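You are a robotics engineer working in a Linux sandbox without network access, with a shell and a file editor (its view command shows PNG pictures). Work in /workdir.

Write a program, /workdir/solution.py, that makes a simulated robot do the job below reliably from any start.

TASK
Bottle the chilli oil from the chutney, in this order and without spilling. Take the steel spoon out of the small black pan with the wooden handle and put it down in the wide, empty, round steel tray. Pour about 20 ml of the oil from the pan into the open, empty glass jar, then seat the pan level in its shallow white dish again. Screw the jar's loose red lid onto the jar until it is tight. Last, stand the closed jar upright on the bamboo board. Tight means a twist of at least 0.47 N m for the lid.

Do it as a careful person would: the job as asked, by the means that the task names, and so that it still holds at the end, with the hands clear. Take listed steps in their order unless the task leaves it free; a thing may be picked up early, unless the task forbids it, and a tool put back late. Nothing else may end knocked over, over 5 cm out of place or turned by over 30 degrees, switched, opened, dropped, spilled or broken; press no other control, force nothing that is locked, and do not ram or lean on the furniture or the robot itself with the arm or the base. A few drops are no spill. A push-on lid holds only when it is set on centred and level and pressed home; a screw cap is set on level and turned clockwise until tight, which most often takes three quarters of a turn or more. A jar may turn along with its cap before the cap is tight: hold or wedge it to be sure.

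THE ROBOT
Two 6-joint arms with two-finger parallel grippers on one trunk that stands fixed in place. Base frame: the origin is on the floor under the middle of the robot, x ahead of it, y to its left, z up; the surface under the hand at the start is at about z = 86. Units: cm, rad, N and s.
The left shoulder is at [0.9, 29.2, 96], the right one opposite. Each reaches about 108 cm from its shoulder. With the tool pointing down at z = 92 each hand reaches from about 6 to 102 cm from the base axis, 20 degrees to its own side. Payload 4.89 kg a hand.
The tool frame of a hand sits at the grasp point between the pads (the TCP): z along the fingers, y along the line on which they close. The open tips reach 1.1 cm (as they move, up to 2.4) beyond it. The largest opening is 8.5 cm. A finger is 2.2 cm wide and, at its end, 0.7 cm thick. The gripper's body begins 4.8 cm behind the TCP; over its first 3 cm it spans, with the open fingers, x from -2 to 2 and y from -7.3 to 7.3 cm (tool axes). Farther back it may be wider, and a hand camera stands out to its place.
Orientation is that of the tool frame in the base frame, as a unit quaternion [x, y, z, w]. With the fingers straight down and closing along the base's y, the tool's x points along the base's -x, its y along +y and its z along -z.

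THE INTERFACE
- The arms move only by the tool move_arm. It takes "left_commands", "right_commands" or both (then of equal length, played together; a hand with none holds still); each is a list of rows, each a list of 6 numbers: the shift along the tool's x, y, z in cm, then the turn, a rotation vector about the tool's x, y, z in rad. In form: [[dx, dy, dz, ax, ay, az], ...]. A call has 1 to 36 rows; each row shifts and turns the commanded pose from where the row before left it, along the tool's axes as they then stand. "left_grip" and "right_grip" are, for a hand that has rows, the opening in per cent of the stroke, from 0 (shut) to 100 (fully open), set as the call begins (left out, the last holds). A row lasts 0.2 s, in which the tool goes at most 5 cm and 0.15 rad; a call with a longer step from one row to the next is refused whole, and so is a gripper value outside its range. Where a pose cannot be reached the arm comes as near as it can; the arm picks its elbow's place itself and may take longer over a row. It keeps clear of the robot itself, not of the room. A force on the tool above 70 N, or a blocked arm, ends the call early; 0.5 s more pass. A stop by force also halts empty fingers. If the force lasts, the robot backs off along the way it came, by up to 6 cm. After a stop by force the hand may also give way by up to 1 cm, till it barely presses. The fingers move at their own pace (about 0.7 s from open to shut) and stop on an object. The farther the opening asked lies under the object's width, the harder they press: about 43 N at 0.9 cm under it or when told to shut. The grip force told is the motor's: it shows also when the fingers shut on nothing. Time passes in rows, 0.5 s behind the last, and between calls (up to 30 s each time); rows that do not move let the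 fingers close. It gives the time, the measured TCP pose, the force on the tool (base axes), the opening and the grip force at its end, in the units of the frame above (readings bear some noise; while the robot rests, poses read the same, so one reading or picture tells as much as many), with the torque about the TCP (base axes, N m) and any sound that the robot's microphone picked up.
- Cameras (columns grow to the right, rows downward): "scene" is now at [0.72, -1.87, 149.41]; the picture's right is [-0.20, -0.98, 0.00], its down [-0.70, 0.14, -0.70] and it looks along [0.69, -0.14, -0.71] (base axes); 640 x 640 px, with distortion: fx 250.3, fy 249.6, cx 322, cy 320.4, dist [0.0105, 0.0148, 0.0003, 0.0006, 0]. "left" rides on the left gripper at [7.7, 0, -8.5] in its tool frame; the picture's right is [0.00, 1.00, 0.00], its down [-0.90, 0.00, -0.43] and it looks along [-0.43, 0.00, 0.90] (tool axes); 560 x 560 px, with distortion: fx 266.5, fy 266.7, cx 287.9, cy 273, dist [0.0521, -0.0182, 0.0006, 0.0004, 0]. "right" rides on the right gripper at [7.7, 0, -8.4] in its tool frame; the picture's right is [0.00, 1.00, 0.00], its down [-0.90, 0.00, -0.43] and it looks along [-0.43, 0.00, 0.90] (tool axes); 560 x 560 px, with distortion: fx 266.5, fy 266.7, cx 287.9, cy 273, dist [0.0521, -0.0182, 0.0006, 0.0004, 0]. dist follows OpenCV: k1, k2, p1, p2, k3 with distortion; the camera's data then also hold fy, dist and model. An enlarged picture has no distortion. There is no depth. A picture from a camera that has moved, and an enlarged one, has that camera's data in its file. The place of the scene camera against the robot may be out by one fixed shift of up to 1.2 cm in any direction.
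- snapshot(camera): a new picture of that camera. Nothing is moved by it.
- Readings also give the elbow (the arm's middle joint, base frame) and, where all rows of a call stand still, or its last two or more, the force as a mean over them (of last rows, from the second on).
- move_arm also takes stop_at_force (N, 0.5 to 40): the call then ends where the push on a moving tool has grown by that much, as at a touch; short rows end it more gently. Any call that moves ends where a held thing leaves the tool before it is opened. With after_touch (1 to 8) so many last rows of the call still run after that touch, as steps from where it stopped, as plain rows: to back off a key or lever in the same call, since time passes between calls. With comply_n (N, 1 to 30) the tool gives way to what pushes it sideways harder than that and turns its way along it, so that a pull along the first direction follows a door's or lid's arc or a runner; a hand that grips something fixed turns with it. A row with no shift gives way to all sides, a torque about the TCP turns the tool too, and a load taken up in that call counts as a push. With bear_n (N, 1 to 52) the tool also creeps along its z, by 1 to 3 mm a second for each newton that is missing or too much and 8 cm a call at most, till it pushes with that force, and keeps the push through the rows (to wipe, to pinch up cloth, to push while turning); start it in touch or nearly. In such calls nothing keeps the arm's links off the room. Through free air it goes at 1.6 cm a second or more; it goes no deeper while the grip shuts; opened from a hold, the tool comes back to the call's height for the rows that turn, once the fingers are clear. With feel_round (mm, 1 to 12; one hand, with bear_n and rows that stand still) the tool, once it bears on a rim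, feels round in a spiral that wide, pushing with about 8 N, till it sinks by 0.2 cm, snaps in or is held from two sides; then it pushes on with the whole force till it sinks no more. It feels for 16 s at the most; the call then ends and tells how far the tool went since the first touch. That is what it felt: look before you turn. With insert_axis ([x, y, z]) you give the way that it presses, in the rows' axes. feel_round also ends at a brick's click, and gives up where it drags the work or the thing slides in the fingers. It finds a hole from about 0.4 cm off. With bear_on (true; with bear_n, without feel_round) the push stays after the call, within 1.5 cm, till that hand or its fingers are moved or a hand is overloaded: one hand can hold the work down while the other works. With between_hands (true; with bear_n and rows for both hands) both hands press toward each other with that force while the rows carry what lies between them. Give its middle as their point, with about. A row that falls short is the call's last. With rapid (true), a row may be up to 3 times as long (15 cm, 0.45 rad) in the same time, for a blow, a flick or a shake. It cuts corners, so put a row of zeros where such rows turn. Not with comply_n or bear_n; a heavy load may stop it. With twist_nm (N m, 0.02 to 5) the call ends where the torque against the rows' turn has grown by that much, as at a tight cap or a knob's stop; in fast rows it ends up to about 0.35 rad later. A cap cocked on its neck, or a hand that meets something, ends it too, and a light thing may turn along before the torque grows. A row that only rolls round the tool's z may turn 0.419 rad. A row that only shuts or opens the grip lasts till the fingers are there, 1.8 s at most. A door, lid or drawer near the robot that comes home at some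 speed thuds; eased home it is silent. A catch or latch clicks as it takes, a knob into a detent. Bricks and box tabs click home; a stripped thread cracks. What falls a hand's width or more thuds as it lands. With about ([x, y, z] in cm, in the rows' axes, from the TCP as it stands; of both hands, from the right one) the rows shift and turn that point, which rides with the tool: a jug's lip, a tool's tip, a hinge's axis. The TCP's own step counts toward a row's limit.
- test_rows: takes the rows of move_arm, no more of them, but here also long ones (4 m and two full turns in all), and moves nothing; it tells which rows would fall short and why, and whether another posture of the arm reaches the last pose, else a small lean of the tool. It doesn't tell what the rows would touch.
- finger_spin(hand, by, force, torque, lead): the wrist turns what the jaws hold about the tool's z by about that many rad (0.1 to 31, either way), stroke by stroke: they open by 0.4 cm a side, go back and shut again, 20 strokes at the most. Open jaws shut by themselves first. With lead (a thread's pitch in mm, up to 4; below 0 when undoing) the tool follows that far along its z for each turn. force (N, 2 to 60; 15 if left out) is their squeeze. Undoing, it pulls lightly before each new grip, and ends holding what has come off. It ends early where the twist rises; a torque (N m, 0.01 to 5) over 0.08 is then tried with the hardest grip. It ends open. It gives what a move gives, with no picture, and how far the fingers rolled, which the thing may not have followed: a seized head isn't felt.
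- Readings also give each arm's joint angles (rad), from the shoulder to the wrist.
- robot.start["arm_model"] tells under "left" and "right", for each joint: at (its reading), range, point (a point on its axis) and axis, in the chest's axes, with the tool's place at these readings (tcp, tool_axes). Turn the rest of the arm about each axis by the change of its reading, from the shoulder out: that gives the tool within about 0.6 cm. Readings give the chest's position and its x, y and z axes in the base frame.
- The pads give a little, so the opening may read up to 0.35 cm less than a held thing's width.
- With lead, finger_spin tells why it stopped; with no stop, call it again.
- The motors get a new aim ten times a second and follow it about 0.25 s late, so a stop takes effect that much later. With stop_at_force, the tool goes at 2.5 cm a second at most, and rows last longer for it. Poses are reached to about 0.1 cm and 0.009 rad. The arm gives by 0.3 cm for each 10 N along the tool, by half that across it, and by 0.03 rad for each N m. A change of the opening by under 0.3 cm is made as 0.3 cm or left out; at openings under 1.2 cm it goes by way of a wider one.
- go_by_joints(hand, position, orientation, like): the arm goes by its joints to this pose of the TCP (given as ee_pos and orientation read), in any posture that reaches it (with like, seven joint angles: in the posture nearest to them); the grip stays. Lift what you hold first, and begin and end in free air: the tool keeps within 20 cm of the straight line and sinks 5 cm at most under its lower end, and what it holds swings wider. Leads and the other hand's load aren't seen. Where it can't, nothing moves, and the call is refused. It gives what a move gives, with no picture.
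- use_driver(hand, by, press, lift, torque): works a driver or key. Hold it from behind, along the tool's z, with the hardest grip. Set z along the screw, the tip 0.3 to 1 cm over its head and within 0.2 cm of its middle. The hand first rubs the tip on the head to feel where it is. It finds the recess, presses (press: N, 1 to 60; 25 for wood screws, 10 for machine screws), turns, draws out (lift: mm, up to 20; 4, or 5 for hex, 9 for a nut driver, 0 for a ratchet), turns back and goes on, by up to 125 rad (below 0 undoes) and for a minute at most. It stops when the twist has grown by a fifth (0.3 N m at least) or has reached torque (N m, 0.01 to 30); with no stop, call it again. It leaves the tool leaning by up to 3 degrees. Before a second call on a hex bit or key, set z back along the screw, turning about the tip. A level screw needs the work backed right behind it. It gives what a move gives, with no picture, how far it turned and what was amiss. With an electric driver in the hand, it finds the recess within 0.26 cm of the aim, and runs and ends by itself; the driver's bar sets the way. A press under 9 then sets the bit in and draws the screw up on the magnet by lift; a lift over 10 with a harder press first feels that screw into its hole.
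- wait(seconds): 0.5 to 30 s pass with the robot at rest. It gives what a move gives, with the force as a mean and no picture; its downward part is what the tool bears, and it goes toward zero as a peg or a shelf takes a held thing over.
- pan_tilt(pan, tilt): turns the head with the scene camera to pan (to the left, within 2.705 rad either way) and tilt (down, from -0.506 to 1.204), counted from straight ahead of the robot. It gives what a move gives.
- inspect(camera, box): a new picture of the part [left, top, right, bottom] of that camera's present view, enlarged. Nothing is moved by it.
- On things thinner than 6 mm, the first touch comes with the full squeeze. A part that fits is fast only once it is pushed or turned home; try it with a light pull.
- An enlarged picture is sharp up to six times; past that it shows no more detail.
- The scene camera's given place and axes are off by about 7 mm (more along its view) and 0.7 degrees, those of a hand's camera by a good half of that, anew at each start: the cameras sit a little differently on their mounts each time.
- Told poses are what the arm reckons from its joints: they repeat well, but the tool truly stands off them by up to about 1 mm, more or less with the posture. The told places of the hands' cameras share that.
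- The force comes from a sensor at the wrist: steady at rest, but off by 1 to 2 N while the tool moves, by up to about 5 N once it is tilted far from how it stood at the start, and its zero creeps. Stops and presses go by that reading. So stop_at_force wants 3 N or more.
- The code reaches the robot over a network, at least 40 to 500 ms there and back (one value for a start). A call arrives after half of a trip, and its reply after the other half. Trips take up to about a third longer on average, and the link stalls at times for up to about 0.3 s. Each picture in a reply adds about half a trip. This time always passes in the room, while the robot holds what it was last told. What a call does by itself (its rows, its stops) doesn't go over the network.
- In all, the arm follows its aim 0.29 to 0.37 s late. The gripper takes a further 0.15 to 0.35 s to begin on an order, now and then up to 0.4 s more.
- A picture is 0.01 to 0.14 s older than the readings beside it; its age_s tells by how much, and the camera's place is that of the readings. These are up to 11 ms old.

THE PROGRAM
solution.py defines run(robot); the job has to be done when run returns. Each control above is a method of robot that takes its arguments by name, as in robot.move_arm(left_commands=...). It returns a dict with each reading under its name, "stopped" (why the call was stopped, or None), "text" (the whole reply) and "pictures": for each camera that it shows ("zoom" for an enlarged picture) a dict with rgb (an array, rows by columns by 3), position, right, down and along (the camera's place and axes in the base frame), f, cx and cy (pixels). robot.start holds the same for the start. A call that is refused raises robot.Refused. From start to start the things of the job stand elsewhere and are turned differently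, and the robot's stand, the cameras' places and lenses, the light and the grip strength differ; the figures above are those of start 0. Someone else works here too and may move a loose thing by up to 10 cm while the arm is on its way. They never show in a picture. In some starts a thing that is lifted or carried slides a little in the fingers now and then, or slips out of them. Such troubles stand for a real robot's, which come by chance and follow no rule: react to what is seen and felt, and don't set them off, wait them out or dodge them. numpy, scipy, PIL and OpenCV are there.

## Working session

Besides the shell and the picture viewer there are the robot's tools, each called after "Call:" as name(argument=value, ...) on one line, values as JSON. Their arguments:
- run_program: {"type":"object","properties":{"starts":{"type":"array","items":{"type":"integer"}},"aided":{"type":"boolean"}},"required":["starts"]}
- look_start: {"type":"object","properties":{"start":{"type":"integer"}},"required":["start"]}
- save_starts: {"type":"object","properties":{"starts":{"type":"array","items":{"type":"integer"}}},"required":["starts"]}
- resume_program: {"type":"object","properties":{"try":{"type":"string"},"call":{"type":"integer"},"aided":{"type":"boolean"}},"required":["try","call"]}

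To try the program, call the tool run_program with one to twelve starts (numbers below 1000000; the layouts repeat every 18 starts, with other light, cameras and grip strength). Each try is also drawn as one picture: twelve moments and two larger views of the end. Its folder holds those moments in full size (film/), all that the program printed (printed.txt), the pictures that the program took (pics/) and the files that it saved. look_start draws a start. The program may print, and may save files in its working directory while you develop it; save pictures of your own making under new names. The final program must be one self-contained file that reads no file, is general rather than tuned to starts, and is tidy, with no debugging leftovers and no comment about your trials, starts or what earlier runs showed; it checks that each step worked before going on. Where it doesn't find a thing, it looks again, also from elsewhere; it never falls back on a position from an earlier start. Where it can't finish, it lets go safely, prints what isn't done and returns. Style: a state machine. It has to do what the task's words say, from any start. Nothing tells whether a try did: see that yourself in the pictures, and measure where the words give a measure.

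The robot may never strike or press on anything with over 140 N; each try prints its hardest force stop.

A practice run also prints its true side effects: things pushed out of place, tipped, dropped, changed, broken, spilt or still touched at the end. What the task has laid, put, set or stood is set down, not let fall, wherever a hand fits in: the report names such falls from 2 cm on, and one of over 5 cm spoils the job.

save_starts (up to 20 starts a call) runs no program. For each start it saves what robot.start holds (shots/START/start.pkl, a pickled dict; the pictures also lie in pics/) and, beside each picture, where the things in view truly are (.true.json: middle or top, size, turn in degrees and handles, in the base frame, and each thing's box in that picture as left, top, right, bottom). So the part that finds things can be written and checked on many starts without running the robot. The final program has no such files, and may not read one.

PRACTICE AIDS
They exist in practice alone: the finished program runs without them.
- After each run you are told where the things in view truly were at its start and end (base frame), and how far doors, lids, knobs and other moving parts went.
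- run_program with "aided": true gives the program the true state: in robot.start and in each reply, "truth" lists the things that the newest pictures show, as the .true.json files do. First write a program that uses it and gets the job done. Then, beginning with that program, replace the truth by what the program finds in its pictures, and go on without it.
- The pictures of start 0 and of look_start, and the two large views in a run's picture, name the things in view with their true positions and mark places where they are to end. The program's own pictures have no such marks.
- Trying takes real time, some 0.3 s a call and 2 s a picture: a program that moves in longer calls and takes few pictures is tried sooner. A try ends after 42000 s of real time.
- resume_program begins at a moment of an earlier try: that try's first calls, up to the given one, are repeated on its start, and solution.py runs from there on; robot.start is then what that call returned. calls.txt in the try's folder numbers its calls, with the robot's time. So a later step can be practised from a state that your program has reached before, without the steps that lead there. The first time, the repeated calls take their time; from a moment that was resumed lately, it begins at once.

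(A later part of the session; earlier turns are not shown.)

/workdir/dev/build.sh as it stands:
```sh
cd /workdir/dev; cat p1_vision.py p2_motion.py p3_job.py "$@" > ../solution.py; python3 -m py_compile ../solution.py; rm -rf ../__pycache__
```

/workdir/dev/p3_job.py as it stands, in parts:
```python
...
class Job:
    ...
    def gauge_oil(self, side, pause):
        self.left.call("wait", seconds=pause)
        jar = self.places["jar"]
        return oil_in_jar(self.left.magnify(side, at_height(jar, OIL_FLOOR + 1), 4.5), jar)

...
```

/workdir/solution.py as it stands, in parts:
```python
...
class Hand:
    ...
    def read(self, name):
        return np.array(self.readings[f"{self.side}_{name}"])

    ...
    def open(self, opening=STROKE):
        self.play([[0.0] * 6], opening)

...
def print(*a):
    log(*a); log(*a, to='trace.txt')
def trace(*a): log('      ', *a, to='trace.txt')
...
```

```bash
cd /workdir/runs; for s in 18 22; do echo == $s; sed -n '/watch_jar/,$p' 034_start$s/trace.txt | cut -c1-170 | head -42; grep -h "oil_in_jar\|ml of" 034_start$s/trace.txt | tr -s ' ' | sed 's/oil_in_jar//' | tr '\n' ' '; echo; done
```

```text
== 18
  126 s  watch_jar
       places {'pan': [82.2, 0.0, 94.2], 'jar': [56.5, -7.3, 93.3], 'lid': [51.2, 20.5, 87.5], 'tray': [50.0, -32.5, 87.6], 'spoon': [83.2, -10.0, 97.4], 'dish': [82.2, 0
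       99 131.2 L 13 [ 56.46   6.56 109.26] F [-0.3 -0.4 -0.2] Tz 0.01 w 8.51 0.1 
       fit_outline ring 2 [56.73 -6.62 93.27] d [-0.03 -0.02  0.  ] tilt 0.0 share 1.0
       101 135.5 R 17 [ 57.29 -25.8   96.97] F [-1.7  0.8 -2.8] Tz -0.16 w 2.37 38.8 
       fit_outline pan 5 [ 66.42 -18.16  97.96] d [-0.    0.02 -0.06] tilt 0.2 share 1.0
       fit_outline ring 2 [56.71 -6.56 93.27] d [-0.02 -0.2   0.  ] tilt 0.0 share 1.0
       105 137.7 L 5 [58.37  2.97 97.92] F [ 0.5 -0.5  0.1] Tz -0.04 w 8.51 0.1 
       fit_outline ring 2 [56.76 -6.49 93.27] d [-0.2  -0.18  0.  ] tilt 0.0 share 1.0
       107 141.4 L 9 [58.44  2.95 91.04] F [ 0.  -0.3  0.4] Tz 0.0 w 8.51 0.1 
  141 s  pour
       places {'pan': [82.2, 0.0, 94.2], 'jar': [56.8, -6.5, 93.3], 'lid': [51.2, 20.5, 87.5], 'tray': [50.0, -32.5, 87.6], 'spoon': [83.2, -10.0, 97.4], 'dish': [82.2, 0
       109 145.0 R 7 [ 51.46 -18.86 100.96] F [-1.   0.7 -2.4] Tz -0.09 w 2.37 38.8 
       fit_outline pan 5 [ 60.58 -11.21 101.94] d [-0.03  0.02 -0.01] tilt 0.21 share 1.0
       112 147.6 R 8 [ 51.4  -18.59 100.87] F [-2.1  0.1 -3. ] Tz -0.05 w 2.37 38.8 
       fit_outline pan 5 [ 60.31 -10.69 101.73] d [ 0.03 -0.05  0.04] tilt 24.25 share 0.99
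       fit_outline ring 2 [56.71 -6.59 93.27] d [-0.05 -0.1   0.  ] tilt 0.0 share 0.69
       114 148.9 R 2 [ 51.32 -18.6  100.65] F [-1.6  0.6 -2.7] Tz -0.06 w 2.37 38.4 
       oil_in_jar 0.0
       fit_outline pan 5 [ 60.13 -10.56 101.55] d [-0.03  0.04  0.01] tilt 27.29 share 1.0
       fit_outline ring 2 [56.71 -6.58 93.27] d [-0.    0.01  0.  ] tilt 0.0 share 0.67
       118 152.5 R 3 [ 51.17 -18.58 100.6 ] F [-1.2  0.9 -2.5] Tz -0.09 w 2.37 38.7 
       oil_in_jar 0.0
       fit_outline pan 5 [ 59.98 -10.56 101.52] d [ 0.03 -0.02  0.02] tilt 30.85 share 1.0
       fit_outline ring 2 [56.71 -6.57 93.27] d [0.01 0.02 0.  ] tilt 0.0 share 0.69
       122 156.2 R 3 [ 51.11 -18.36 100.53] F [-1.8  0.7 -3.5] Tz -0.09 w 2.37 38.4 
       oil_in_jar 0.0
       fit_outline pan 5 [ 59.87 -10.29 101.33] d [-0.04  0.   -0.01] tilt 34.94 share 0.99
       fit_outline ring 2 [56.7  -6.57 93.27] d [-0.01  0.    0.  ] tilt 0.0 share 0.69
       126 159.7 R 2 [ 50.96 -18.25 100.67] F [-1.7  1.2 -3. ] Tz -0.15 w 2.37 38.5 
       oil_in_jar 0.0
       fit_outline pan 5 [ 59.71 -10.2  101.54] d [ 0.01 -0.02 -0.02] tilt 37.76 share 0.97
       fit_outline ring 2 [56.72 -6.6  93.27] d [ 0.02 -0.03  0.  ] tilt 0.0 share 0.71
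       130 163.4 R 3 [ 50.79 -18.04 100.66] F [-2.   0.2 -2.7] Tz -0.01 w 2.37 38.7 
       oil_in_jar 0.0
       fit_outline pan 5 [ 59.43  -9.87 101.46] d [-0.01  0.01  0.02] tilt 41.65 share 1.0
       fit_outline ring 2 [56.7  -6.59 93.27] d [-0.02  0.01  0.  ] tilt 0.0 share 0.69
       134 166.9 R 2 [ 50.66 -17.96 100.74] F [-1.8  0.2 -2.2] Tz -0.01 w 2.37 38.9 
       oil_in_jar 0.0
       fit_outline pan 5 [ 59.25  -9.78 101.53] d [-0.01 -0.05  0.03] tilt 44.9 share 0.98
       fit_outline ring 2 [56.71 -6.61 93.27] d [ 0.01 -0.02  0.  ] tilt 0.0 share 0.68
       138 170.6 R 3 [ 50.62 -17.74 100.81] F [-2.2 -0.1 -2.1] Tz 0.04 w 2.37 38.9 
  0.0   0.0   0.0   0.0   0.0   0.0   7.66   9.75   11.15   11.84   14.63   14.63   16.72   16.72   19.51   18.12   18.12   17.42  18 ml of oil are in the jar 
== 22
  136 s  watch_jar
       places {'pan': [82.4, 0.0, 94.0], 'jar': [39.4, 4.4, 93.3], 'lid': [53.2, 24.0, 87.5], 'tray': [53.2, -35.2, 87.6], 'spoon': [83.3, -10.1, 97.2], 'dish': [82.4, 0.
       93 141.2 L 8 [ 39.38  18.49 109.36] F [0.6 0.5 0.8] Tz 0.0 w 8.52 0.0 
       fit_outline ring 2 [39.35  4.69 93.27] d [-0.05  0.01  0.  ] tilt 0.0 share 1.0
       95 147.6 R 25 [ 46.21 -13.12  96.76] F [ 1.  -1.2 -3.9] Tz 0.15 w 2.31 36.0 
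       fit_outline pan 5 [52.4  -2.91 97.78] d [ 0.08 -0.05 -0.04] tilt 0.22 share 1.0
       fit_outline ring 2 [39.34  4.69 93.27] d [-0.01  0.    0.  ] tilt 0.0 share 1.0
       99 150.3 L 5 [41.06 14.27 97.95] F [ 0.  -0.5  1.2] Tz 0.04 w 8.52 0.0 
       fit_outline ring 2 [39.34  4.67 93.27] d [-0.   -0.27  0.  ] tilt 0.0 share 0.97
       101 154.3 L 9 [41.08 14.17 91.03] F [ 0.2 -0.2  1.4] Tz 0.02 w 8.52 0.2 
  154 s  pour
       places {'pan': [82.4, 0.0, 94.0], 'jar': [39.3, 4.7, 93.3], 'lid': [53.2, 24.0, 87.5], 'tray': [53.2, -35.2, 87.6], 'spoon': [83.3, -10.1, 97.2], 'dish': [82.4, 0.
       103 158.6 R 8 [ 38.45  -8.74 101.01] F [ 0.4 -1.7 -3.7] Tz 0.12 w 2.31 35.9 
       fit_outline pan 5 [ 44.51   1.57 101.99] d [-0.01  0.02 -0.04] tilt 0.24 share 0.98
       106 161.8 R 8 [ 38.32  -8.62 100.83] F [ 1.3 -1.5 -3.6] Tz 0.21 w 2.31 35.5 
       fit_outline pan 5 [ 44.01   1.89 101.71] d [-0.   -0.01  0.04] tilt 24.0 share 0.99
       fit_outline ring 2 [39.33  4.66 93.27] d [-0.   -0.02  0.  ] tilt 0.0 share 0.66
       108 163.6 R 3 [ 38.26  -8.56 100.7 ] F [ 1.5 -2.4 -4. ] Tz 0.31 w 2.31 36.2 
       oil_in_jar 0.0
       fit_outline pan 5 [ 43.99   1.93 101.55] d [-0.02  0.   -0.01] tilt 27.48 share 0.99
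       fit_outline ring 2 [39.32  4.66 93.27] d [-0.01  0.    0.  ] tilt 0.0 share 0.68
       112 167.9 R 3 [ 38.04  -8.47 100.64] F [ 1.5 -1.6 -3.7] Tz 0.23 w 2.31 35.8 
       oil_in_jar 0.0
       fit_outline pan 5 [ 43.65   2.11 101.46] d [ 0.    0.02 -0.03] tilt 30.98 share 0.99
       fit_outline ring 2 [39.32  4.64 93.27] d [ 0.   -0.02  0.  ] tilt 0.0 share 0.67
       116 172.2 R 3 [ 37.86  -8.42 100.61] F [ 1.5 -1.5 -4.3] Tz 0.23 w 2.31 35.7 
       oil_in_jar 0.0
       fit_outline pan 5 [ 43.5    2.11 101.49] d [ 0.   -0.01  0.02] tilt 34.46 share 0.99
       fit_outline ring 2 [39.33  4.64 93.27] d [0.01 0.   0.  ] tilt 0.0 share 0.68
       120 176.5 R 3 [ 37.77  -8.27 100.67] F [ 1.5 -1.7 -3.8] Tz 0.26 w 2.31 35.7 
       oil_in_jar 0.0
       fit_outline pan 5 [ 43.27   2.36 101.38] d [-0.01 -0.01  0.01] tilt 38.19 share 0.99
       fit_outline ring 2 [39.31  4.65 93.27] d [-0.02  0.01  0.  ] tilt 0.0 share 0.68
       124 180.7 R 2 [ 37.62  -8.2  100.78] F [ 0.9 -0.8 -4.2] Tz 0.11 w 2.31 35.7 
       oil_in_jar 0.0
       fit_outline pan 5 [ 43.11   2.4  101.51] d [-0.03 -0.    0.03] tilt 41.49 share 1.0
       fit_outline ring 2 [39.3   4.66 93.27] d [-0.01  0.01  0.  ] tilt 0.0 share 0.7
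       128 185.0 R 3 [ 37.37  -8.   100.74] F [ 1.  -1.3 -4. ] Tz 0.16 w 2.31 35.8 
       oil_in_jar 0.0
       fit_outline pan 5 [ 42.89   2.64 101.46] d [ 0.06  0.02 -0.02] tilt 45.06 share 0.99
       fit_outline ring 2 [39.36  4.66 93.27] d [0.05 0.   0.  ] tilt 0.0 share 0.72
       132 189.6 R 3 [ 37.15  -7.93 100.8 ] F [ 1.9 -1.4 -4.4] Tz 0.24 w 2.31 35.2 
  0.0   0.0   0.0   0.0   0.0   0.0   4.0   4.0   16.02   17.42   19.51   16.72   16.72   16.72  17 ml of oil are in the jar   16.72   20.21   18.81   18.81   18.81  19 ml of oil are in the jar 
```

```bash
cd /workdir/dev; sh build.sh; cd ..; python3 -c "import ast;ast.parse(open('solution.py').read());print('ok')"; grep -c "pickle\|trace(" solution.py; awk 'length>120' solution.py | wc -l; md5sum solution.py
```

```text
ok
0
0
6e01468d6613aa5538b8065ab30a6cb0  solution.py
```

Call:
run_program(starts=[18,24,25,26,27,28,29,30,31,32,33,34])

```text
start 18: the program ran to its end; ended at 395 s after 280 calls; force stops 0; side effects: none; picture: runs/035_start18/film.png
truly, at the start (base frame, cm): steel spoon middle [82.7, -5.1, 93.0], turned -84.0 degrees; spice tin lid middle [49.8, -32.7, 86.8], turned -68.0 degrees; tempering pan middle [76.2, -1.9, 91.7], turned -90.0 degrees; chutney jar middle [56.8, -6.7, 90.4], turned -156.0 degrees; dish top [82.4, 0.3, 88.6], turned -90.0 degrees; bamboo board middle [81.3, 3.5, 86.9], turned -94.0 degrees; lid middle [52.0, 22.0, 86.7], turned -90.0 degrees
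truly, at the end (base frame, cm): steel spoon middle [49.7, -32.3, 87.1], turned -80.0 degrees; spice tin lid middle [49.8, -32.7, 86.8], turned -68.0 degrees; tempering pan middle [76.3, -1.8, 91.7], turned -91.0 degrees; chutney jar middle [74.5, 19.5, 92.2], turned -158.0 degrees; dish top [82.4, 0.3, 88.6], turned -90.0 degrees; bamboo board middle [81.3, 3.5, 86.9], turned -94.0 degrees; rock salt cup middle [70.3, -41.5, 88.2], turned -90.0 degrees; turmeric cup middle [74.2, -36.1, 88.2], turned -90.0 degrees; round spice tin middle [76.0, -41.5, 88.6], turned -90.0 degrees; split gram cup middle [74.2, -46.9, 88.2], turned -90.0 degrees; chilli flakes cup middle [80.6, -38.2, 88.2], turned -90.0 degrees; cumin seeds cup middle [80.6, -44.9, 88.2], turned -90.0 degrees
truly, parts that move: small burner knob turns from 0 (shut) to 160 (open) degrees: 0 at the start, 0 to 0 on the way, 0 at the end; right counter cupboard door turns from 0 (shut) to 94 (open) degrees: 0 at the start, 0 to 0 on the way, 0 at the end; top left counter drawer slides from 0 (shut) to 705 (open) mm: 0 at the start, 0 to 0 on the way, 0 at the end; left counter cupboard door turns from 0 (shut) to 94 (open) degrees: 0 at the start, 0 to 0 on the way, 0 at the end
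    0 s  survey
    6 s  calibrate_left
   34 s  calibrate_right
   54 s  take_spoon
   72 s  lay_spoon
         the tray has moved
   82 s  lay_spoon
   98 s  turn_wrist
  107 s  take_pan
  123 s  watch_jar
  138 s  pour
         18 ml of oil are in the jar
  197 s  seat_pan
  216 s  check_pan
  223 s  choose_stand
  228 s  take_lid
  242 s  set_lid
         the lid did not slip over the jar's neck
  271 s  set_lid
  282 s  check_lid
  286 s  hold_jar
  302 s  screw_lid
  357 s  tighten_lid
         the lid took 0.74 N m after 262 degrees
  371 s  stand_jar
  388 s  check_jar
The job is done.

start 24: the program ran to its end; ended at 436 s after 273 calls; force stops 0; side effects: none; picture: runs/035_start24/film.png
truly, at the start (base frame, cm): steel spoon middle [87.7, -0.1, 93.0], turned -84.0 degrees; spice tin lid middle [51.4, -31.6, 86.8], turned -15.0 degrees; tempering pan middle [81.2, 3.1, 91.7], turned -90.0 degrees; chutney jar middle [61.3, 7.3, 90.4], turned -66.0 degrees; dish top [87.4, 5.3, 88.6], turned -90.0 degrees; bamboo board middle [86.3, 8.5, 86.9], turned -94.0 degrees; lid middle [57.0, 27.0, 86.7], turned -90.0 degrees; rock salt cup middle [75.3, -36.5, 88.2], turned -90.0 degrees; turmeric cup middle [79.2, -31.1, 88.2], turned -90.0 degrees
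truly, at the end (base frame, cm): steel spoon middle [51.3, -31.2, 87.1], turned -81.0 degrees; spice tin lid middle [51.4, -31.6, 86.8], turned -15.0 degrees; tempering pan middle [81.3, 3.3, 91.7], turned -91.0 degrees; chutney jar middle [79.1, 23.7, 92.2], turned -71.0 degrees; dish top [87.4, 5.3, 88.6], turned -90.0 degrees; bamboo board middle [86.3, 8.5, 86.9], turned -94.0 degrees; rock salt cup middle [75.3, -36.5, 88.2], turned -90.0 degrees; turmeric cup middle [79.2, -31.1, 88.2], turned -90.0 degrees; split gram cup middle [79.2, -41.9, 88.2], turned -90.0 degrees; round spice tin middle [81.0, -36.5, 88.6], turned -90.0 degrees; chilli flakes cup middle [85.6, -33.2, 88.2], turned -90.0 degrees; cumin seeds cup middle [85.6, -39.9, 88.2], turned -90.0 degrees
truly, parts that move: small burner knob turns from 0 (shut) to 160 (open) degrees: 0 at the start, 0 to 0 on the way, 0 at the end; right counter cupboard door turns from 0 (shut) to 94 (open) degrees: 0 at the start, 0 to 0 on the way, 0 at the end; top left counter drawer slides from 0 (shut) to 705 (open) mm: 0 at the start, 0 to 0 on the way, 0 at the end; second left counter drawer slides from 0 (shut) to 705 (open) mm: 0 at the start, 0 to 0 on the way, 0 at the end
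    0 s  survey
    8 s  calibrate_left
   40 s  calibrate_right
   65 s  take_spoon
   86 s  lay_spoon
  108 s  turn_wrist
  119 s  take_pan
  138 s  watch_jar
         the jar has moved
  151 s  watch_jar
  168 s  pour
         18 ml of oil are in the jar
  243 s  seat_pan
  261 s  check_pan
  270 s  choose_stand
  276 s  take_lid
  292 s  set_lid
  308 s  check_lid
  312 s  hold_jar
  332 s  screw_lid
  393 s  tighten_lid
         the lid took 0.70 N m after 261 degrees
  409 s  stand_jar
  427 s  check_jar
The job is done.

start 25: the program ran to its end; ended at 453 s after 267 calls; force stops 0; side effects: none; picture: runs/035_start25/film.png
truly, at the start (base frame, cm): steel spoon middle [77.7, -5.0, 93.0], turned -84.0 degrees; spice tin lid middle [41.0, -16.4, 86.8], turned 114.0 degrees; tempering pan middle [71.2, -1.9, 91.7], turned -90.0 degrees; chutney jar middle [34.1, 3.0, 90.4], turned -87.0 degrees; bamboo board middle [76.3, 3.5, 86.9], turned -94.0 degrees; lid middle [47.0, 22.0, 86.7], turned -90.0 degrees; garlic clove middle [63.2, 39.2, 87.0], turned -142.0 degrees; garlic clove middle [66.4, 37.3, 87.0], turned -90.0 degrees; turmeric cup middle [69.2, -36.1, 88.2], turned -90.0 degrees; garlic clove middle [63.8, 42.9, 87.0], turned 126.0 degrees; small steel plate middle [66.0, 40.5, 86.8], turned -90.0 degrees; rock salt cup middle [65.3, -41.5, 88.2], turned -90.0 degrees; garlic clove middle [69.0, 39.9, 87.0], turned 2.0 degrees; garlic clove middle [67.5, 43.1, 87.0], turned 94.0 degrees; round spice tin middle [71.0, -41.5, 88.6], turned -90.0 degrees; chilli flakes cup middle [75.6, -38.2, 88.2], turned -90.0 degrees
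truly, at the end (base frame, cm): steel spoon middle [40.7, -16.9, 87.1], turned -80.0 degrees; spice tin lid middle [41.0, -16.4, 86.8], turned 114.0 degrees; tempering pan middle [71.3, -1.7, 91.7], turned -91.0 degrees; chutney jar middle [69.2, 19.3, 92.2], turned -89.0 degrees; dish top [77.4, 0.3, 88.6], turned -90.0 degrees; bamboo board middle [76.3, 3.5, 86.9], turned -94.0 degrees; rock salt cup middle [65.3, -41.5, 88.2], turned -90.0 degrees; turmeric cup middle [69.2, -36.1, 88.2], turned -90.0 degrees; round spice tin middle [71.0, -41.5, 88.6], turned -90.0 degrees; split gram cup middle [69.2, -46.9, 88.2], turned -90.0 degrees; chilli flakes cup middle [75.6, -38.2, 88.2], turned -90.0 degrees; cumin seeds cup middle [75.6, -44.9, 88.2], turned -90.0 degrees; garlic clove middle [63.2, 39.2, 87.0], turned -142.0 degrees; garlic clove middle [63.8, 42.9, 87.0], turned 126.0 degrees; garlic clove middle [66.4, 37.3, 87.0], turned -90.0 degrees; small steel plate middle [66.0, 40.5, 86.8], turned -90.0 degrees
truly, parts that move: left counter cupboard door turns from 0 (shut) to 94 (open) degrees: 0 at the start, 0 to 0 on the way, 0 at the end; top left counter drawer slides from 0 (shut) to 705 (open) mm: 0 at the start, 0 to 0 on the way, 0 at the end
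    0 s  survey
    8 s  calibrate_left
   42 s  calibrate_right
   68 s  take_spoon
   94 s  lay_spoon
  116 s  turn_wrist
  127 s  take_pan
  147 s  watch_jar
  167 s  pour
         18 ml of oil are in the jar
  250 s  seat_pan
  274 s  check_pan
  283 s  choose_stand
  289 s  take_lid
  307 s  set_lid
  323 s  check_lid
  328 s  hold_jar
  348 s  screw_lid
  406 s  tighten_lid
         the lid took 0.75 N m after 262 degrees
  423 s  stand_jar
  444 s  check_jar
The job is done.

start 26: the program ran to its end; ended at 373 s after 261 calls; force stops 0; side effects: none; picture: runs/035_start26/film.png
truly, at the start (base frame, cm): steel spoon middle [82.7, -5.1, 93.0], turned -84.0 degrees; spice tin lid middle [48.7, -27.9, 86.8], turned -79.0 degrees; tempering pan middle [76.2, -1.9, 91.7], turned -90.0 degrees; chutney jar middle [48.7, -9.3, 90.4], turned 92.0 degrees; dish top [82.4, 0.3, 88.6], turned -90.0 degrees; bamboo board middle [81.3, 3.5, 86.9], turned -94.0 degrees; lid middle [52.0, 22.0, 86.7], turned -90.0 degrees; garlic clove middle [68.2, 39.2, 87.0], turned -142.0 degrees; garlic clove middle [71.4, 37.3, 87.0], turned -90.0 degrees; small steel plate middle [71.0, 40.5, 86.8], turned -90.0 degrees; garlic clove middle [68.8, 42.9, 87.0], turned 126.0 degrees; garlic clove middle [74.0, 39.9, 87.0], turned 2.0 degrees
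truly, at the end (base frame, cm): steel spoon middle [49.2, -28.0, 87.1], turned -85.0 degrees; spice tin lid middle [48.7, -27.9, 86.8], turned -79.0 degrees; tempering pan middle [76.4, -1.9, 91.7], turned -90.0 degrees; chutney jar middle [74.5, 19.1, 92.2], turned 89.0 degrees; dish top [82.4, 0.3, 88.6], turned -90.0 degrees; bamboo board middle [81.3, 3.5, 86.9], turned -94.0 degrees; rock salt cup middle [70.3, -41.5, 88.2], turned -90.0 degrees; turmeric cup middle [74.2, -36.1, 88.2], turned -90.0 degrees; round spice tin middle [76.0, -41.5, 88.6], turned -90.0 degrees; split gram cup middle [74.2, -46.9, 88.2], turned -90.0 degrees; chilli flakes cup middle [80.6, -38.2, 88.2], turned -90.0 degrees; cumin seeds cup middle [80.6, -44.9, 88.2], turned -90.0 degrees; garlic clove middle [68.2, 39.2, 87.0], turned -142.0 degrees
truly, parts that move: small burner knob turns from 0 (shut) to 160 (open) degrees: 0 at the start, 0 to 0 on the way, 0 at the end; right counter cupboard door turns from 0 (shut) to 94 (open) degrees: 0 at the start, 0 to 0 on the way, 0 at the end; left counter cupboard door turns from 0 (shut) to 94 (open) degrees: 0 at the start, 0 to 0 on the way, 0 at the end; top left counter drawer slides from 0 (shut) to 705 (open) mm: 0 at the start, 0 to 0 on the way, 0 at the end
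    0 s  survey
    7 s  calibrate_left
   35 s  calibrate_right
   55 s  take_spoon
   74 s  lay_spoon
   94 s  turn_wrist
  104 s  take_pan
  120 s  watch_jar
  137 s  pour
         20 ml of oil are in the jar
  197 s  seat_pan
  217 s  check_pan
  224 s  choose_stand
  230 s  take_lid
  243 s  set_lid
  257 s  check_lid
  260 s  hold_jar
  277 s  screw_lid
  335 s  tighten_lid
         the lid took 0.68 N m after 261 degrees
  348 s  stand_jar
  366 s  check_jar
The job is done.

start 27: the program ran to its end; ended at 374 s after 285 calls; force stops 0; side effects: none; picture: runs/035_start27/film.png
truly, at the start (base frame, cm): steel spoon middle [77.7, -5.0, 93.0], turned -84.0 degrees; spice tin lid middle [45.0, -41.4, 86.8], turned -114.0 degrees; tempering pan middle [71.2, -1.9, 91.7], turned -90.0 degrees; chutney jar middle [34.2, 16.1, 90.4], turned 77.0 degrees; dish top [77.4, 0.3, 88.6], turned -90.0 degrees; bamboo board middle [76.3, 3.5, 86.9], turned -94.0 degrees; lid middle [47.0, 22.0, 86.7], turned -90.0 degrees; garlic clove middle [63.2, 39.2, 87.0], turned -142.0 degrees; garlic clove middle [66.4, 37.3, 87.0], turned -90.0 degrees; garlic clove middle [63.8, 42.9, 87.0], turned 126.0 degrees; small steel plate middle [66.0, 40.5, 86.8], turned -90.0 degrees; garlic clove middle [69.0, 39.9, 87.0], turned 2.0 degrees; garlic clove middle [67.5, 43.1, 87.0], turned 94.0 degrees
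truly, at the end (base frame, cm): steel spoon middle [44.9, -41.8, 87.1], turned -79.0 degrees; spice tin lid middle [45.0, -41.4, 86.8], turned -114.0 degrees; tempering pan middle [71.3, -1.8, 91.7], turned -91.0 degrees; chutney jar middle [69.4, 19.2, 92.2], turned 70.0 degrees; dish top [77.4, 0.3, 88.6], turned -90.0 degrees; bamboo board middle [76.3, 3.5, 86.9], turned -94.0 degrees; rock salt cup middle [65.3, -41.5, 88.2], turned -90.0 degrees; turmeric cup middle [69.2, -36.1, 88.2], turned -90.0 degrees; round spice tin middle [71.0, -41.5, 88.6], turned -90.0 degrees; split gram cup middle [69.2, -46.9, 88.2], turned -90.0 degrees; chilli flakes cup middle [75.6, -38.2, 88.2], turned -90.0 degrees; cumin seeds cup middle [75.6, -44.9, 88.2], turned -90.0 degrees; garlic clove middle [63.2, 39.2, 87.0], turned -142.0 degrees; garlic clove middle [63.8, 42.9, 87.0], turned 126.0 degrees; garlic clove middle [66.4, 37.3, 87.0], turned -90.0 degrees; small steel plate middle [66.0, 40.5, 86.8], turned -90.0 degrees
truly, parts that move: small burner knob turns from 0 (shut) to 160 (open) degrees: 0 at the start, 0 to 0 on the way, 0 at the end; right counter cupboard door turns from 0 (shut) to 94 (open) degrees: 0 at the start, 0 to 0 on the way, 0 at the end; top left counter drawer slides from 0 (shut) to 705 (open) mm: 0 at the start, 0 to 0 on the way, 0 at the end; second left counter drawer slides from 0 (shut) to 705 (open) mm: 0 at the start, 0 to 0 on the way, 0 at the end
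    0 s  survey
    7 s  calibrate_left
         the views of the jar do not agree
   30 s  calibrate_left
   52 s  calibrate_right
   72 s  take_spoon
   92 s  lay_spoon
  112 s  turn_wrist
  121 s  take_pan
  136 s  watch_jar
  152 s  pour
         18 ml of oil are in the jar
  207 s  seat_pan
  226 s  check_pan
  233 s  choose_stand
  238 s  take_lid
  251 s  set_lid
  263 s  check_lid
  266 s  hold_jar
  282 s  screw_lid
  335 s  tighten_lid
         the lid took 0.68 N m after 264 degrees
  350 s  stand_jar
  367 s  check_jar
The job is done.

start 28: the program ran to its end; ended at 367 s after 274 calls; force stops 0; side effects: none; picture: runs/035_start28/film.png
truly, at the start (base frame, cm): steel spoon middle [82.7, -5.1, 93.0], turned -84.0 degrees; spice tin lid middle [49.9, -39.0, 86.8], turned -23.0 degrees; tempering pan middle [76.2, -1.9, 91.7], turned -90.0 degrees; chutney jar middle [53.4, -2.9, 90.4], turned -28.0 degrees; dish top [82.4, 0.3, 88.6], turned -90.0 degrees; bamboo board middle [81.3, 3.5, 86.9], turned -94.0 degrees; lid middle [52.0, 22.0, 86.7], turned -90.0 degrees; garlic clove middle [68.2, 39.2, 87.0], turned -142.0 degrees; garlic clove middle [71.4, 37.3, 87.0], turned -90.0 degrees; garlic clove middle [68.8, 42.9, 87.0], turned 126.0 degrees; small steel plate middle [71.0, 40.5, 86.8], turned -90.0 degrees; garlic clove middle [74.0, 39.9, 87.0], turned 2.0 degrees
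truly, at the end (base frame, cm): steel spoon middle [50.3, -39.2, 87.1], turned -87.0 degrees; spice tin lid middle [49.9, -39.0, 86.8], turned -23.0 degrees; tempering pan middle [76.3, -1.9, 91.7], turned -90.0 degrees; chutney jar middle [74.3, 19.2, 92.2], turned -33.0 degrees; dish top [82.4, 0.3, 88.6], turned -90.0 degrees; bamboo board middle [81.3, 3.5, 86.9], turned -94.0 degrees; rock salt cup middle [70.3, -41.5, 88.2], turned -90.0 degrees; turmeric cup middle [74.2, -36.1, 88.2], turned -90.0 degrees; round spice tin middle [76.0, -41.5, 88.6], turned -90.0 degrees; split gram cup middle [74.2, -46.9, 88.2], turned -90.0 degrees; chilli flakes cup middle [80.6, -38.2, 88.2], turned -90.0 degrees; cumin seeds cup middle [80.6, -44.9, 88.2], turned -90.0 degrees
truly, parts that move: small burner knob turns from 0 (shut) to 160 (open) degrees: 0 at the start, 0 to 0 on the way, 0 at the end; right counter cupboard door turns from 0 (shut) to 94 (open) degrees: 0 at the start, 0 to 0 on the way, 0 at the end; top left counter drawer slides from 0 (shut) to 705 (open) mm: 0 at the start, 0 to 0 on the way, 0 at the end; second left counter drawer slides from 0 (shut) to 705 (open) mm: 0 at the start, 0 to 0 on the way, 0 at the end; left counter cupboard door turns from 0 (shut) to 94 (open) degrees: 0 at the start, 0 to 0 on the way, 0 at the end
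    0 s  survey
    6 s  calibrate_left
   35 s  calibrate_right
   55 s  take_spoon
   76 s  lay_spoon
   97 s  turn_wrist
  106 s  take_pan
  122 s  watch_jar
  136 s  pour
         20 ml of oil are in the jar
  194 s  seat_pan
  213 s  check_pan
  220 s  choose_stand
  225 s  take_lid
  239 s  set_lid
  259 s  check_lid
  262 s  hold_jar
  278 s  screw_lid
  331 s  tighten_lid
         the lid took 0.69 N m after 260 degrees
  343 s  stand_jar
  360 s  check_jar
The job is done.

start 29: the program ran to its end; ended at 452 s after 293 calls; force stops 0; side effects: none; picture: runs/035_start29/film.png
truly, at the start (base frame, cm): steel spoon middle [87.7, -5.1, 93.0], turned -84.0 degrees; spice tin lid middle [47.7, -13.0, 86.8], turned 93.0 degrees; tempering pan middle [81.2, -1.9, 91.7], turned -90.0 degrees; chutney jar middle [43.8, 9.6, 90.4], turned -144.0 degrees; dish top [87.4, 0.3, 88.6], turned -90.0 degrees; bamboo board middle [86.3, 3.5, 86.9], turned -94.0 degrees; lid middle [57.0, 22.0, 86.7], turned -90.0 degrees
truly, at the end (base frame, cm): steel spoon middle [47.6, -13.0, 87.1], turned -84.0 degrees; spice tin lid middle [47.7, -13.0, 86.8], turned 93.0 degrees; tempering pan middle [81.4, -1.7, 91.7], turned -91.0 degrees; chutney jar middle [79.4, 18.6, 92.2], turned -146.0 degrees; dish top [87.4, 0.3, 88.6], turned -90.0 degrees; bamboo board middle [86.3, 3.5, 86.9], turned -94.0 degrees; rock salt cup middle [75.3, -41.5, 88.2], turned -90.0 degrees; turmeric cup middle [79.2, -36.1, 88.2], turned -90.0 degrees; round spice tin middle [81.0, -41.5, 88.6], turned -90.0 degrees; split gram cup middle [79.2, -46.9, 88.2], turned -90.0 degrees; chilli flakes cup middle [85.6, -38.2, 88.2], turned -90.0 degrees; cumin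 seeds cup middle [85.6, -44.9, 88.2], turned -90.0 degrees
truly, parts that move: left counter cupboard door turns from 0 (shut) to 94 (open) degrees: 0 at the start, 0 to 0 on the way, 0 at the end; top left counter drawer slides from 0 (shut) to 705 (open) mm: 0 at the start, 0 to 0 on the way, 0 at the end; second left counter drawer slides from 0 (shut) to 705 (open) mm: 0 at the start, 0 to 0 on the way, 0 at the end
    0 s  survey
    8 s  calibrate_left
   38 s  calibrate_right
   62 s  take_spoon
   86 s  lay_spoon
  107 s  turn_wrist
  118 s  take_pan
  135 s  watch_jar
  153 s  pour
  161 s  watch_jar
  182 s  pour
         19 ml of oil are in the jar
  260 s  seat_pan
  282 s  check_pan
  291 s  choose_stand
  297 s  take_lid
  312 s  set_lid
  326 s  check_lid
  330 s  hold_jar
  348 s  screw_lid
  407 s  tighten_lid
         the lid took 0.71 N m after 261 degrees
  423 s  stand_jar
  443 s  check_jar
The job is done.

start 30: the program ran to its end; ended at 409 s after 282 calls; force stops 0; side effects: none; picture: runs/035_start30/film.png
truly, at the start (base frame, cm): steel spoon middle [77.7, 0.0, 93.0], turned -84.0 degrees; spice tin lid middle [40.0, -32.6, 86.8], turned -17.0 degrees; tempering pan middle [71.2, 3.1, 91.7], turned -90.0 degrees; chutney jar middle [36.6, 13.4, 90.4], turned -116.0 degrees; dish top [77.4, 5.4, 88.6], turned -90.0 degrees; bamboo board middle [76.3, 8.5, 86.9], turned -94.0 degrees; lid middle [47.0, 27.0, 86.7], turned -90.0 degrees; turmeric cup middle [69.2, -31.1, 88.2], turned -90.0 degrees; rock salt cup middle [65.3, -36.5, 88.2], turned -90.0 degrees
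truly, at the end (base frame, cm): steel spoon middle [39.7, -33.0, 87.1], turned -81.0 degrees; spice tin lid middle [40.0, -32.6, 86.8], turned -17.0 degrees; tempering pan middle [71.4, 3.2, 91.7], turned -90.0 degrees; chutney jar middle [69.3, 24.0, 92.2], turned -119.0 degrees; dish top [77.4, 5.4, 88.6], turned -90.0 degrees; bamboo board middle [76.3, 8.5, 86.9], turned -94.0 degrees; rock salt cup middle [65.3, -36.5, 88.2], turned -90.0 degrees; turmeric cup middle [69.2, -31.1, 88.2], turned -90.0 degrees; round spice tin middle [71.0, -36.5, 88.6], turned -90.0 degrees; split gram cup middle [69.2, -41.9, 88.2], turned -90.0 degrees; chilli flakes cup middle [75.6, -33.1, 88.2], turned -90.0 degrees; cumin seeds cup middle [75.6, -39.9, 88.2], turned -90.0 degrees; garlic clove middle [63.2, 44.2, 87.0], turned -142.0 degrees; garlic clove middle [63.8, 47.9, 87.0], turned 126.0 degrees; lid middle [69.3, 24.0, 96.2], turned 9.0 degrees; garlic clove middle [66.4, 42.3, 87.0], turned -90.0 degrees
truly, parts that move: small burner knob turns from 0 (shut) to 160 (open) degrees: 0 at the start, 0 to 0 on the way, 0 at the end; right counter cupboard door turns from 0 (shut) to 94 (open) degrees: 0 at the start, 0 to 0 on the way, 0 at the end; top left counter drawer slides from 0 (shut) to 705 (open) mm: 0 at the start, 0 to 0 on the way, 0 at the end; left counter cupboard door turns from 0 (shut) to 94 (open) degrees: 0 at the start, 0 to 0 on the way, 0 at the end
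    0 s  survey
    7 s  calibrate_left
   34 s  calibrate_right
   56 s  take_spoon
   76 s  lay_spoon
   96 s  turn_wrist
  106 s  take_pan
  122 s  watch_jar
  139 s  pour
         17 ml of oil are in the jar
  206 s  pour
         20 ml of oil are in the jar
  230 s  seat_pan
  251 s  check_pan
  259 s  choose_stand
  264 s  take_lid
  278 s  set_lid
  291 s  check_lid
  294 s  hold_jar
  312 s  screw_lid
  368 s  tighten_lid
         the lid took 0.68 N m after 260 degrees
  382 s  stand_jar
  401 s  check_jar
The job is done.

start 31: the program ran to its end; ended at 386 s after 266 calls; force stops 0; side effects: none; picture: runs/035_start31/film.png
truly, at the start (base frame, cm): steel spoon middle [77.7, -10.0, 93.0], turned -84.0 degrees; spice tin lid middle [47.1, -47.5, 86.8], turned -80.0 degrees; tempering pan middle [71.2, -6.9, 91.7], turned -90.0 degrees; chutney jar middle [45.6, -4.5, 90.4], turned 135.0 degrees; dish top [77.4, -4.7, 88.6], turned -90.0 degrees; bamboo board middle [76.3, -1.5, 86.9], turned -94.0 degrees; turmeric cup middle [69.2, -41.1, 88.2], turned -90.0 degrees; lid middle [47.0, 17.0, 86.7], turned -90.0 degrees; rock salt cup middle [65.3, -46.5, 88.2], turned -90.0 degrees
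truly, at the end (base frame, cm): steel spoon middle [47.7, -48.4, 87.1], turned -80.0 degrees; spice tin lid middle [47.1, -47.5, 86.8], turned -80.0 degrees; tempering pan middle [71.3, -6.8, 91.7], turned -91.0 degrees; chutney jar middle [69.5, 14.4, 92.2], turned 133.0 degrees; dish top [77.4, -4.7, 88.6], turned -90.0 degrees; bamboo board middle [76.3, -1.5, 86.9], turned -94.0 degrees; turmeric cup middle [69.2, -41.1, 88.2], turned -90.0 degrees; rock salt cup middle [65.3, -46.5, 88.2], turned -90.0 degrees; round spice tin middle [71.0, -46.5, 88.6], turned -90.0 degrees; chilli flakes cup middle [75.6, -43.2, 88.2], turned -90.0 degrees; split gram cup middle [69.2, -51.9, 88.2], turned -90.0 degrees; cumin seeds cup middle [75.6, -49.9, 88.2], turned -90.0 degrees; garlic clove middle [63.2, 34.2, 87.0], turned -142.0 degrees; garlic clove middle [63.8, 37.9, 87.0], turned 126.0 degrees; flowered dish middle [77.4, -4.7, 89.2], turned -90.0 degrees; small steel bowl middle [63.0, 53.5, 88.0], turned -90.0 degrees
truly, parts that move: small burner knob turns from 0 (shut) to 160 (open) degrees: 0 at the start, 0 to 0 on the way, 0 at the end; top left counter drawer slides from 0 (shut) to 705 (open) mm: 0 at the start, 0 to 0 on the way, 0 at the end; left counter cupboard door turns from 0 (shut) to 94 (open) degrees: 0 at the start, 0 to 0 on the way, 0 at the end
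    0 s  survey
    7 s  calibrate_left
   36 s  calibrate_right
   58 s  take_spoon
   77 s  lay_spoon
   98 s  turn_wrist
  108 s  take_pan
  125 s  watch_jar
  141 s  pour
         19 ml of oil are in the jar
  210 s  seat_pan
  230 s  check_pan
  237 s  choose_stand
  242 s  take_lid
  256 s  set_lid
  271 s  check_lid
  274 s  hold_jar
  292 s  screw_lid
  346 s  tighten_lid
         the lid took 0.73 N m after 262 degrees
  361 s  stand_jar
  379 s  check_jar
The job is done.

start 32: the program ran to its end; ended at 493 s after 298 calls; force stops 0; side effects: none; picture: runs/035_start32/film.png
truly, at the start (base frame, cm): steel spoon middle [87.7, 0.0, 93.0], turned -84.0 degrees; spice tin lid middle [48.5, -11.6, 86.8], turned 3.0 degrees; tempering pan middle [81.2, 3.1, 91.7], turned -90.0 degrees; chutney jar middle [54.0, 9.2, 90.4], turned -100.0 degrees; dish top [87.4, 5.4, 88.6], turned -90.0 degrees; bamboo board middle [86.3, 8.5, 86.9], turned -94.0 degrees; rock salt cup middle [75.3, -36.5, 88.2], turned -90.0 degrees; lid middle [57.0, 27.0, 86.7], turned -90.0 degrees; turmeric cup middle [79.2, -31.1, 88.2], turned -90.0 degrees
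truly, at the end (base frame, cm): steel spoon middle [48.7, -11.4, 87.1], turned -80.0 degrees; spice tin lid middle [48.5, -11.6, 86.8], turned 3.0 degrees; tempering pan middle [81.3, 3.3, 91.7], turned -91.0 degrees; chutney jar middle [79.3, 23.8, 92.2], turned -103.0 degrees; dish top [87.4, 5.4, 88.6], turned -90.0 degrees; bamboo board middle [86.3, 8.5, 86.9], turned -94.0 degrees; rock salt cup middle [75.3, -36.5, 88.2], turned -90.0 degrees; turmeric cup middle [79.2, -31.1, 88.2], turned -90.0 degrees; split gram cup middle [79.2, -41.9, 88.2], turned -90.0 degrees; round spice tin middle [81.0, -36.5, 88.6], turned -90.0 degrees; chilli flakes cup middle [85.6, -33.1, 88.2], turned -90.0 degrees; cumin seeds cup middle [85.6, -39.9, 88.2], turned -90.0 degrees
truly, parts that move: left counter cupboard door turns from 0 (shut) to 94 (open) degrees: 0 at the start, 0 to 0 on the way, 0 at the end; top left counter drawer slides from 0 (shut) to 705 (open) mm: 0 at the start, 0 to 0 on the way, 0 at the end; second left counter drawer slides from 0 (shut) to 705 (open) mm: 0 at the start, 0 to 0 on the way, 0 at the end
    0 s  survey
    8 s  calibrate_left
   41 s  calibrate_right
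   67 s  take_spoon
         the right hand stopped: stopped in row 7 (right hand): the held thing left the tool; the commanded pose is now the measured one
   91 s  take_spoon
  114 s  lay_spoon
  135 s  turn_wrist
  146 s  take_pan
  166 s  watch_jar
  184 s  pour
         17 ml of oil are in the jar
  263 s  pour
         20 ml of oil are in the jar
  292 s  seat_pan
  315 s  check_pan
  324 s  choose_stand
  330 s  take_lid
  346 s  set_lid
  362 s  check_lid
  366 s  hold_jar
  386 s  screw_lid
  447 s  tighten_lid
         the lid took 0.69 N m after 262 degrees
  464 s  stand_jar
  484 s  check_jar
The job is done.

start 33: the program ran to its end; ended at 535 s after 386 calls; force stops 1, the hardest at 70 N; side effects: none; picture: runs/035_start33/film.png
truly, at the start (base frame, cm): steel spoon middle [82.7, -5.1, 93.0], turned -84.0 degrees; spice tin lid middle [46.0, -33.8, 86.8], turned -63.0 degrees; tempering pan middle [76.2, -1.9, 91.7], turned -90.0 degrees; chutney jar middle [53.2, -8.0, 90.4], turned 145.0 degrees; dish top [82.4, 0.3, 88.6], turned -90.0 degrees; bamboo board middle [81.3, 3.5, 86.9], turned -94.0 degrees; lid middle [52.0, 22.0, 86.7], turned -90.0 degrees; turmeric cup middle [74.2, -36.1, 88.2], turned -90.0 degrees; rock salt cup middle [70.3, -41.5, 88.2], turned -90.0 degrees
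truly, at the end (base frame, cm): steel spoon middle [45.8, -34.1, 87.1], turned -82.0 degrees; spice tin lid middle [46.0, -33.8, 86.8], turned -63.0 degrees; tempering pan middle [76.2, -1.8, 91.7], turned -92.0 degrees; chutney jar middle [73.8, 19.4, 92.2], turned 143.0 degrees; dish top [82.4, 0.3, 88.6], turned -90.0 degrees; bamboo board middle [81.3, 3.5, 86.9], turned -94.0 degrees; rock salt cup middle [70.3, -41.5, 88.2], turned -90.0 degrees; turmeric cup middle [74.2, -36.1, 88.2], turned -90.0 degrees; round spice tin middle [76.0, -41.5, 88.6], turned -90.0 degrees; split gram cup middle [74.2, -46.9, 88.2], turned -90.0 degrees; chilli flakes cup middle [80.6, -38.2, 88.2], turned -90.0 degrees; cumin seeds cup middle [80.6, -44.9, 88.2], turned -90.0 degrees; garlic clove middle [68.2, 39.2, 87.0], turned -142.0 degrees
truly, parts that move: small burner knob turns from 0 (shut) to 160 (open) degrees: 0 at the start, 0 to 0 on the way, 0 at the end; right counter cupboard door turns from 0 (shut) to 94 (open) degrees: 0 at the start, 0 to 0 on the way, 0 at the end; left counter cupboard door turns from 0 (shut) to 94 (open) degrees: 0 at the start, 0 to 0 on the way, 0 at the end; top left counter drawer slides from 0 (shut) to 705 (open) mm: 0 at the start, 0 to 0 on the way, 0 at the end
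    0 s  survey
    6 s  calibrate_left
   35 s  calibrate_right
   55 s  take_spoon
   74 s  lay_spoon
         the tray has moved
   85 s  lay_spoon
  102 s  turn_wrist
  112 s  take_pan
  128 s  watch_jar
         the jar has moved
  140 s  watch_jar
  152 s  pour
         20 ml of oil are in the jar
  214 s  seat_pan
  236 s  check_pan
  243 s  choose_stand
  248 s  take_lid
  263 s  set_lid
         the left hand stopped: stopped in row 6 (left hand): the held thing left the tool; the commanded pose is now the measured one
  266 s  set_lid
  268 s  check_lid
  272 s  take_lid
  288 s  turn_lid_over
         the left hand stopped: stopped in row 17 (left hand): the held thing left the tool; the commanded pose is now the measured one
  294 s  turn_lid_over
  300 s  take_lid
  315 s  turn_lid_over
         the left hand stopped: stopped in row 14 (left hand): the held thing left the tool; the commanded pose is now the measured one
  333 s  turn_lid_over
  337 s  take_lid
  352 s  turn_lid_over
  381 s  take_lid
  398 s  set_lid
  414 s  check_lid
  417 s  hold_jar
  434 s  screw_lid
  494 s  tighten_lid
         the lid took 0.71 N m after 262 degrees
  508 s  stand_jar
         the right hand stopped: stopped in row 9 (right hand): the force on the tool passed its limit at 70 N (the readings are from after the stop) (hand on the other arm); the commanded pose is now the measured one
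  515 s  stand_jar
  528 s  check_jar
The job is done.

start 34: the program ran to its end; ended at 510 s after 273 calls; force stops 0; side effects: none; picture: runs/035_start34/film.png
truly, at the start (base frame, cm): steel spoon middle [77.7, 0.0, 93.0], turned -84.0 degrees; spice tin lid middle [43.8, -20.0, 86.8], turned 14.0 degrees; tempering pan middle [71.2, 3.1, 91.7], turned -90.0 degrees; chutney jar middle [39.6, -1.5, 90.4], turned 85.0 degrees; dish top [77.4, 5.3, 88.6], turned -90.0 degrees; bamboo board middle [76.3, 8.5, 86.9], turned -94.0 degrees; turmeric cup middle [69.2, -31.1, 88.2], turned -90.0 degrees; rock salt cup middle [65.3, -36.5, 88.2], turned -90.0 degrees; round spice tin middle [71.0, -36.5, 88.6], turned -90.0 degrees; lid middle [47.0, 27.0, 86.7], turned -90.0 degrees; chilli flakes cup middle [75.6, -33.2, 88.2], turned -90.0 degrees; split gram cup middle [69.2, -41.9, 88.2], turned -90.0 degrees; cumin seeds cup middle [75.6, -39.9, 88.2], turned -90.0 degrees
truly, at the end (base frame, cm): steel spoon middle [43.8, -20.1, 87.1], turned -82.0 degrees; spice tin lid middle [43.8, -20.0, 86.8], turned 14.0 degrees; tempering pan middle [71.3, 3.2, 91.7], turned -90.0 degrees; chutney jar middle [69.3, 24.3, 92.2], turned 82.0 degrees; dish top [77.4, 5.3, 88.6], turned -90.0 degrees; bamboo board middle [76.3, 8.5, 86.9], turned -94.0 degrees; rock salt cup middle [65.3, -36.5, 88.2], turned -90.0 degrees; turmeric cup middle [69.2, -31.1, 88.2], turned -90.0 degrees; round spice tin middle [71.0, -36.5, 88.6], turned -90.0 degrees; split gram cup middle [69.2, -41.9, 88.2], turned -90.0 degrees; chilli flakes cup middle [75.6, -33.2, 88.2], turned -90.0 degrees; cumin seeds cup middle [75.6, -39.9, 88.2], turned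 -90.0 degrees; garlic clove middle [63.2, 44.2, 87.0], turned -142.0 degrees; garlic clove middle [63.8, 47.9, 87.0], turned 126.0 degrees; lid middle [69.3, 24.3, 96.2], turned 8.0 degrees; garlic clove middle [66.4, 42.3, 87.0], turned -90.0 degrees
truly, parts that move: small burner knob turns from 0 (shut) to 160 (open) degrees: 0 at the start, 0 to 0 on the way, 0 at the end; left counter cupboard door turns from 0 (shut) to 94 (open) degrees: 0 at the start, 0 to 0 on the way, 0 at the end; top left counter drawer slides from 0 (shut) to 705 (open) mm: 0 at the start, 0 to 0 on the way, 0 at the end
    0 s  survey
    8 s  calibrate_left
   50 s  calibrate_right
   79 s  take_spoon
  107 s  lay_spoon
  130 s  turn_wrist
  143 s  take_pan
  166 s  watch_jar
  188 s  pour
         20 ml of oil are in the jar
  287 s  seat_pan
  313 s  check_pan
  323 s  choose_stand
  329 s  take_lid
  349 s  set_lid
  368 s  check_lid
  373 s  hold_jar
  394 s  screw_lid
  460 s  tighten_lid
         the lid took 0.68 N m after 260 degrees
  478 s  stand_jar
  500 s  check_jar
The job is done.
```

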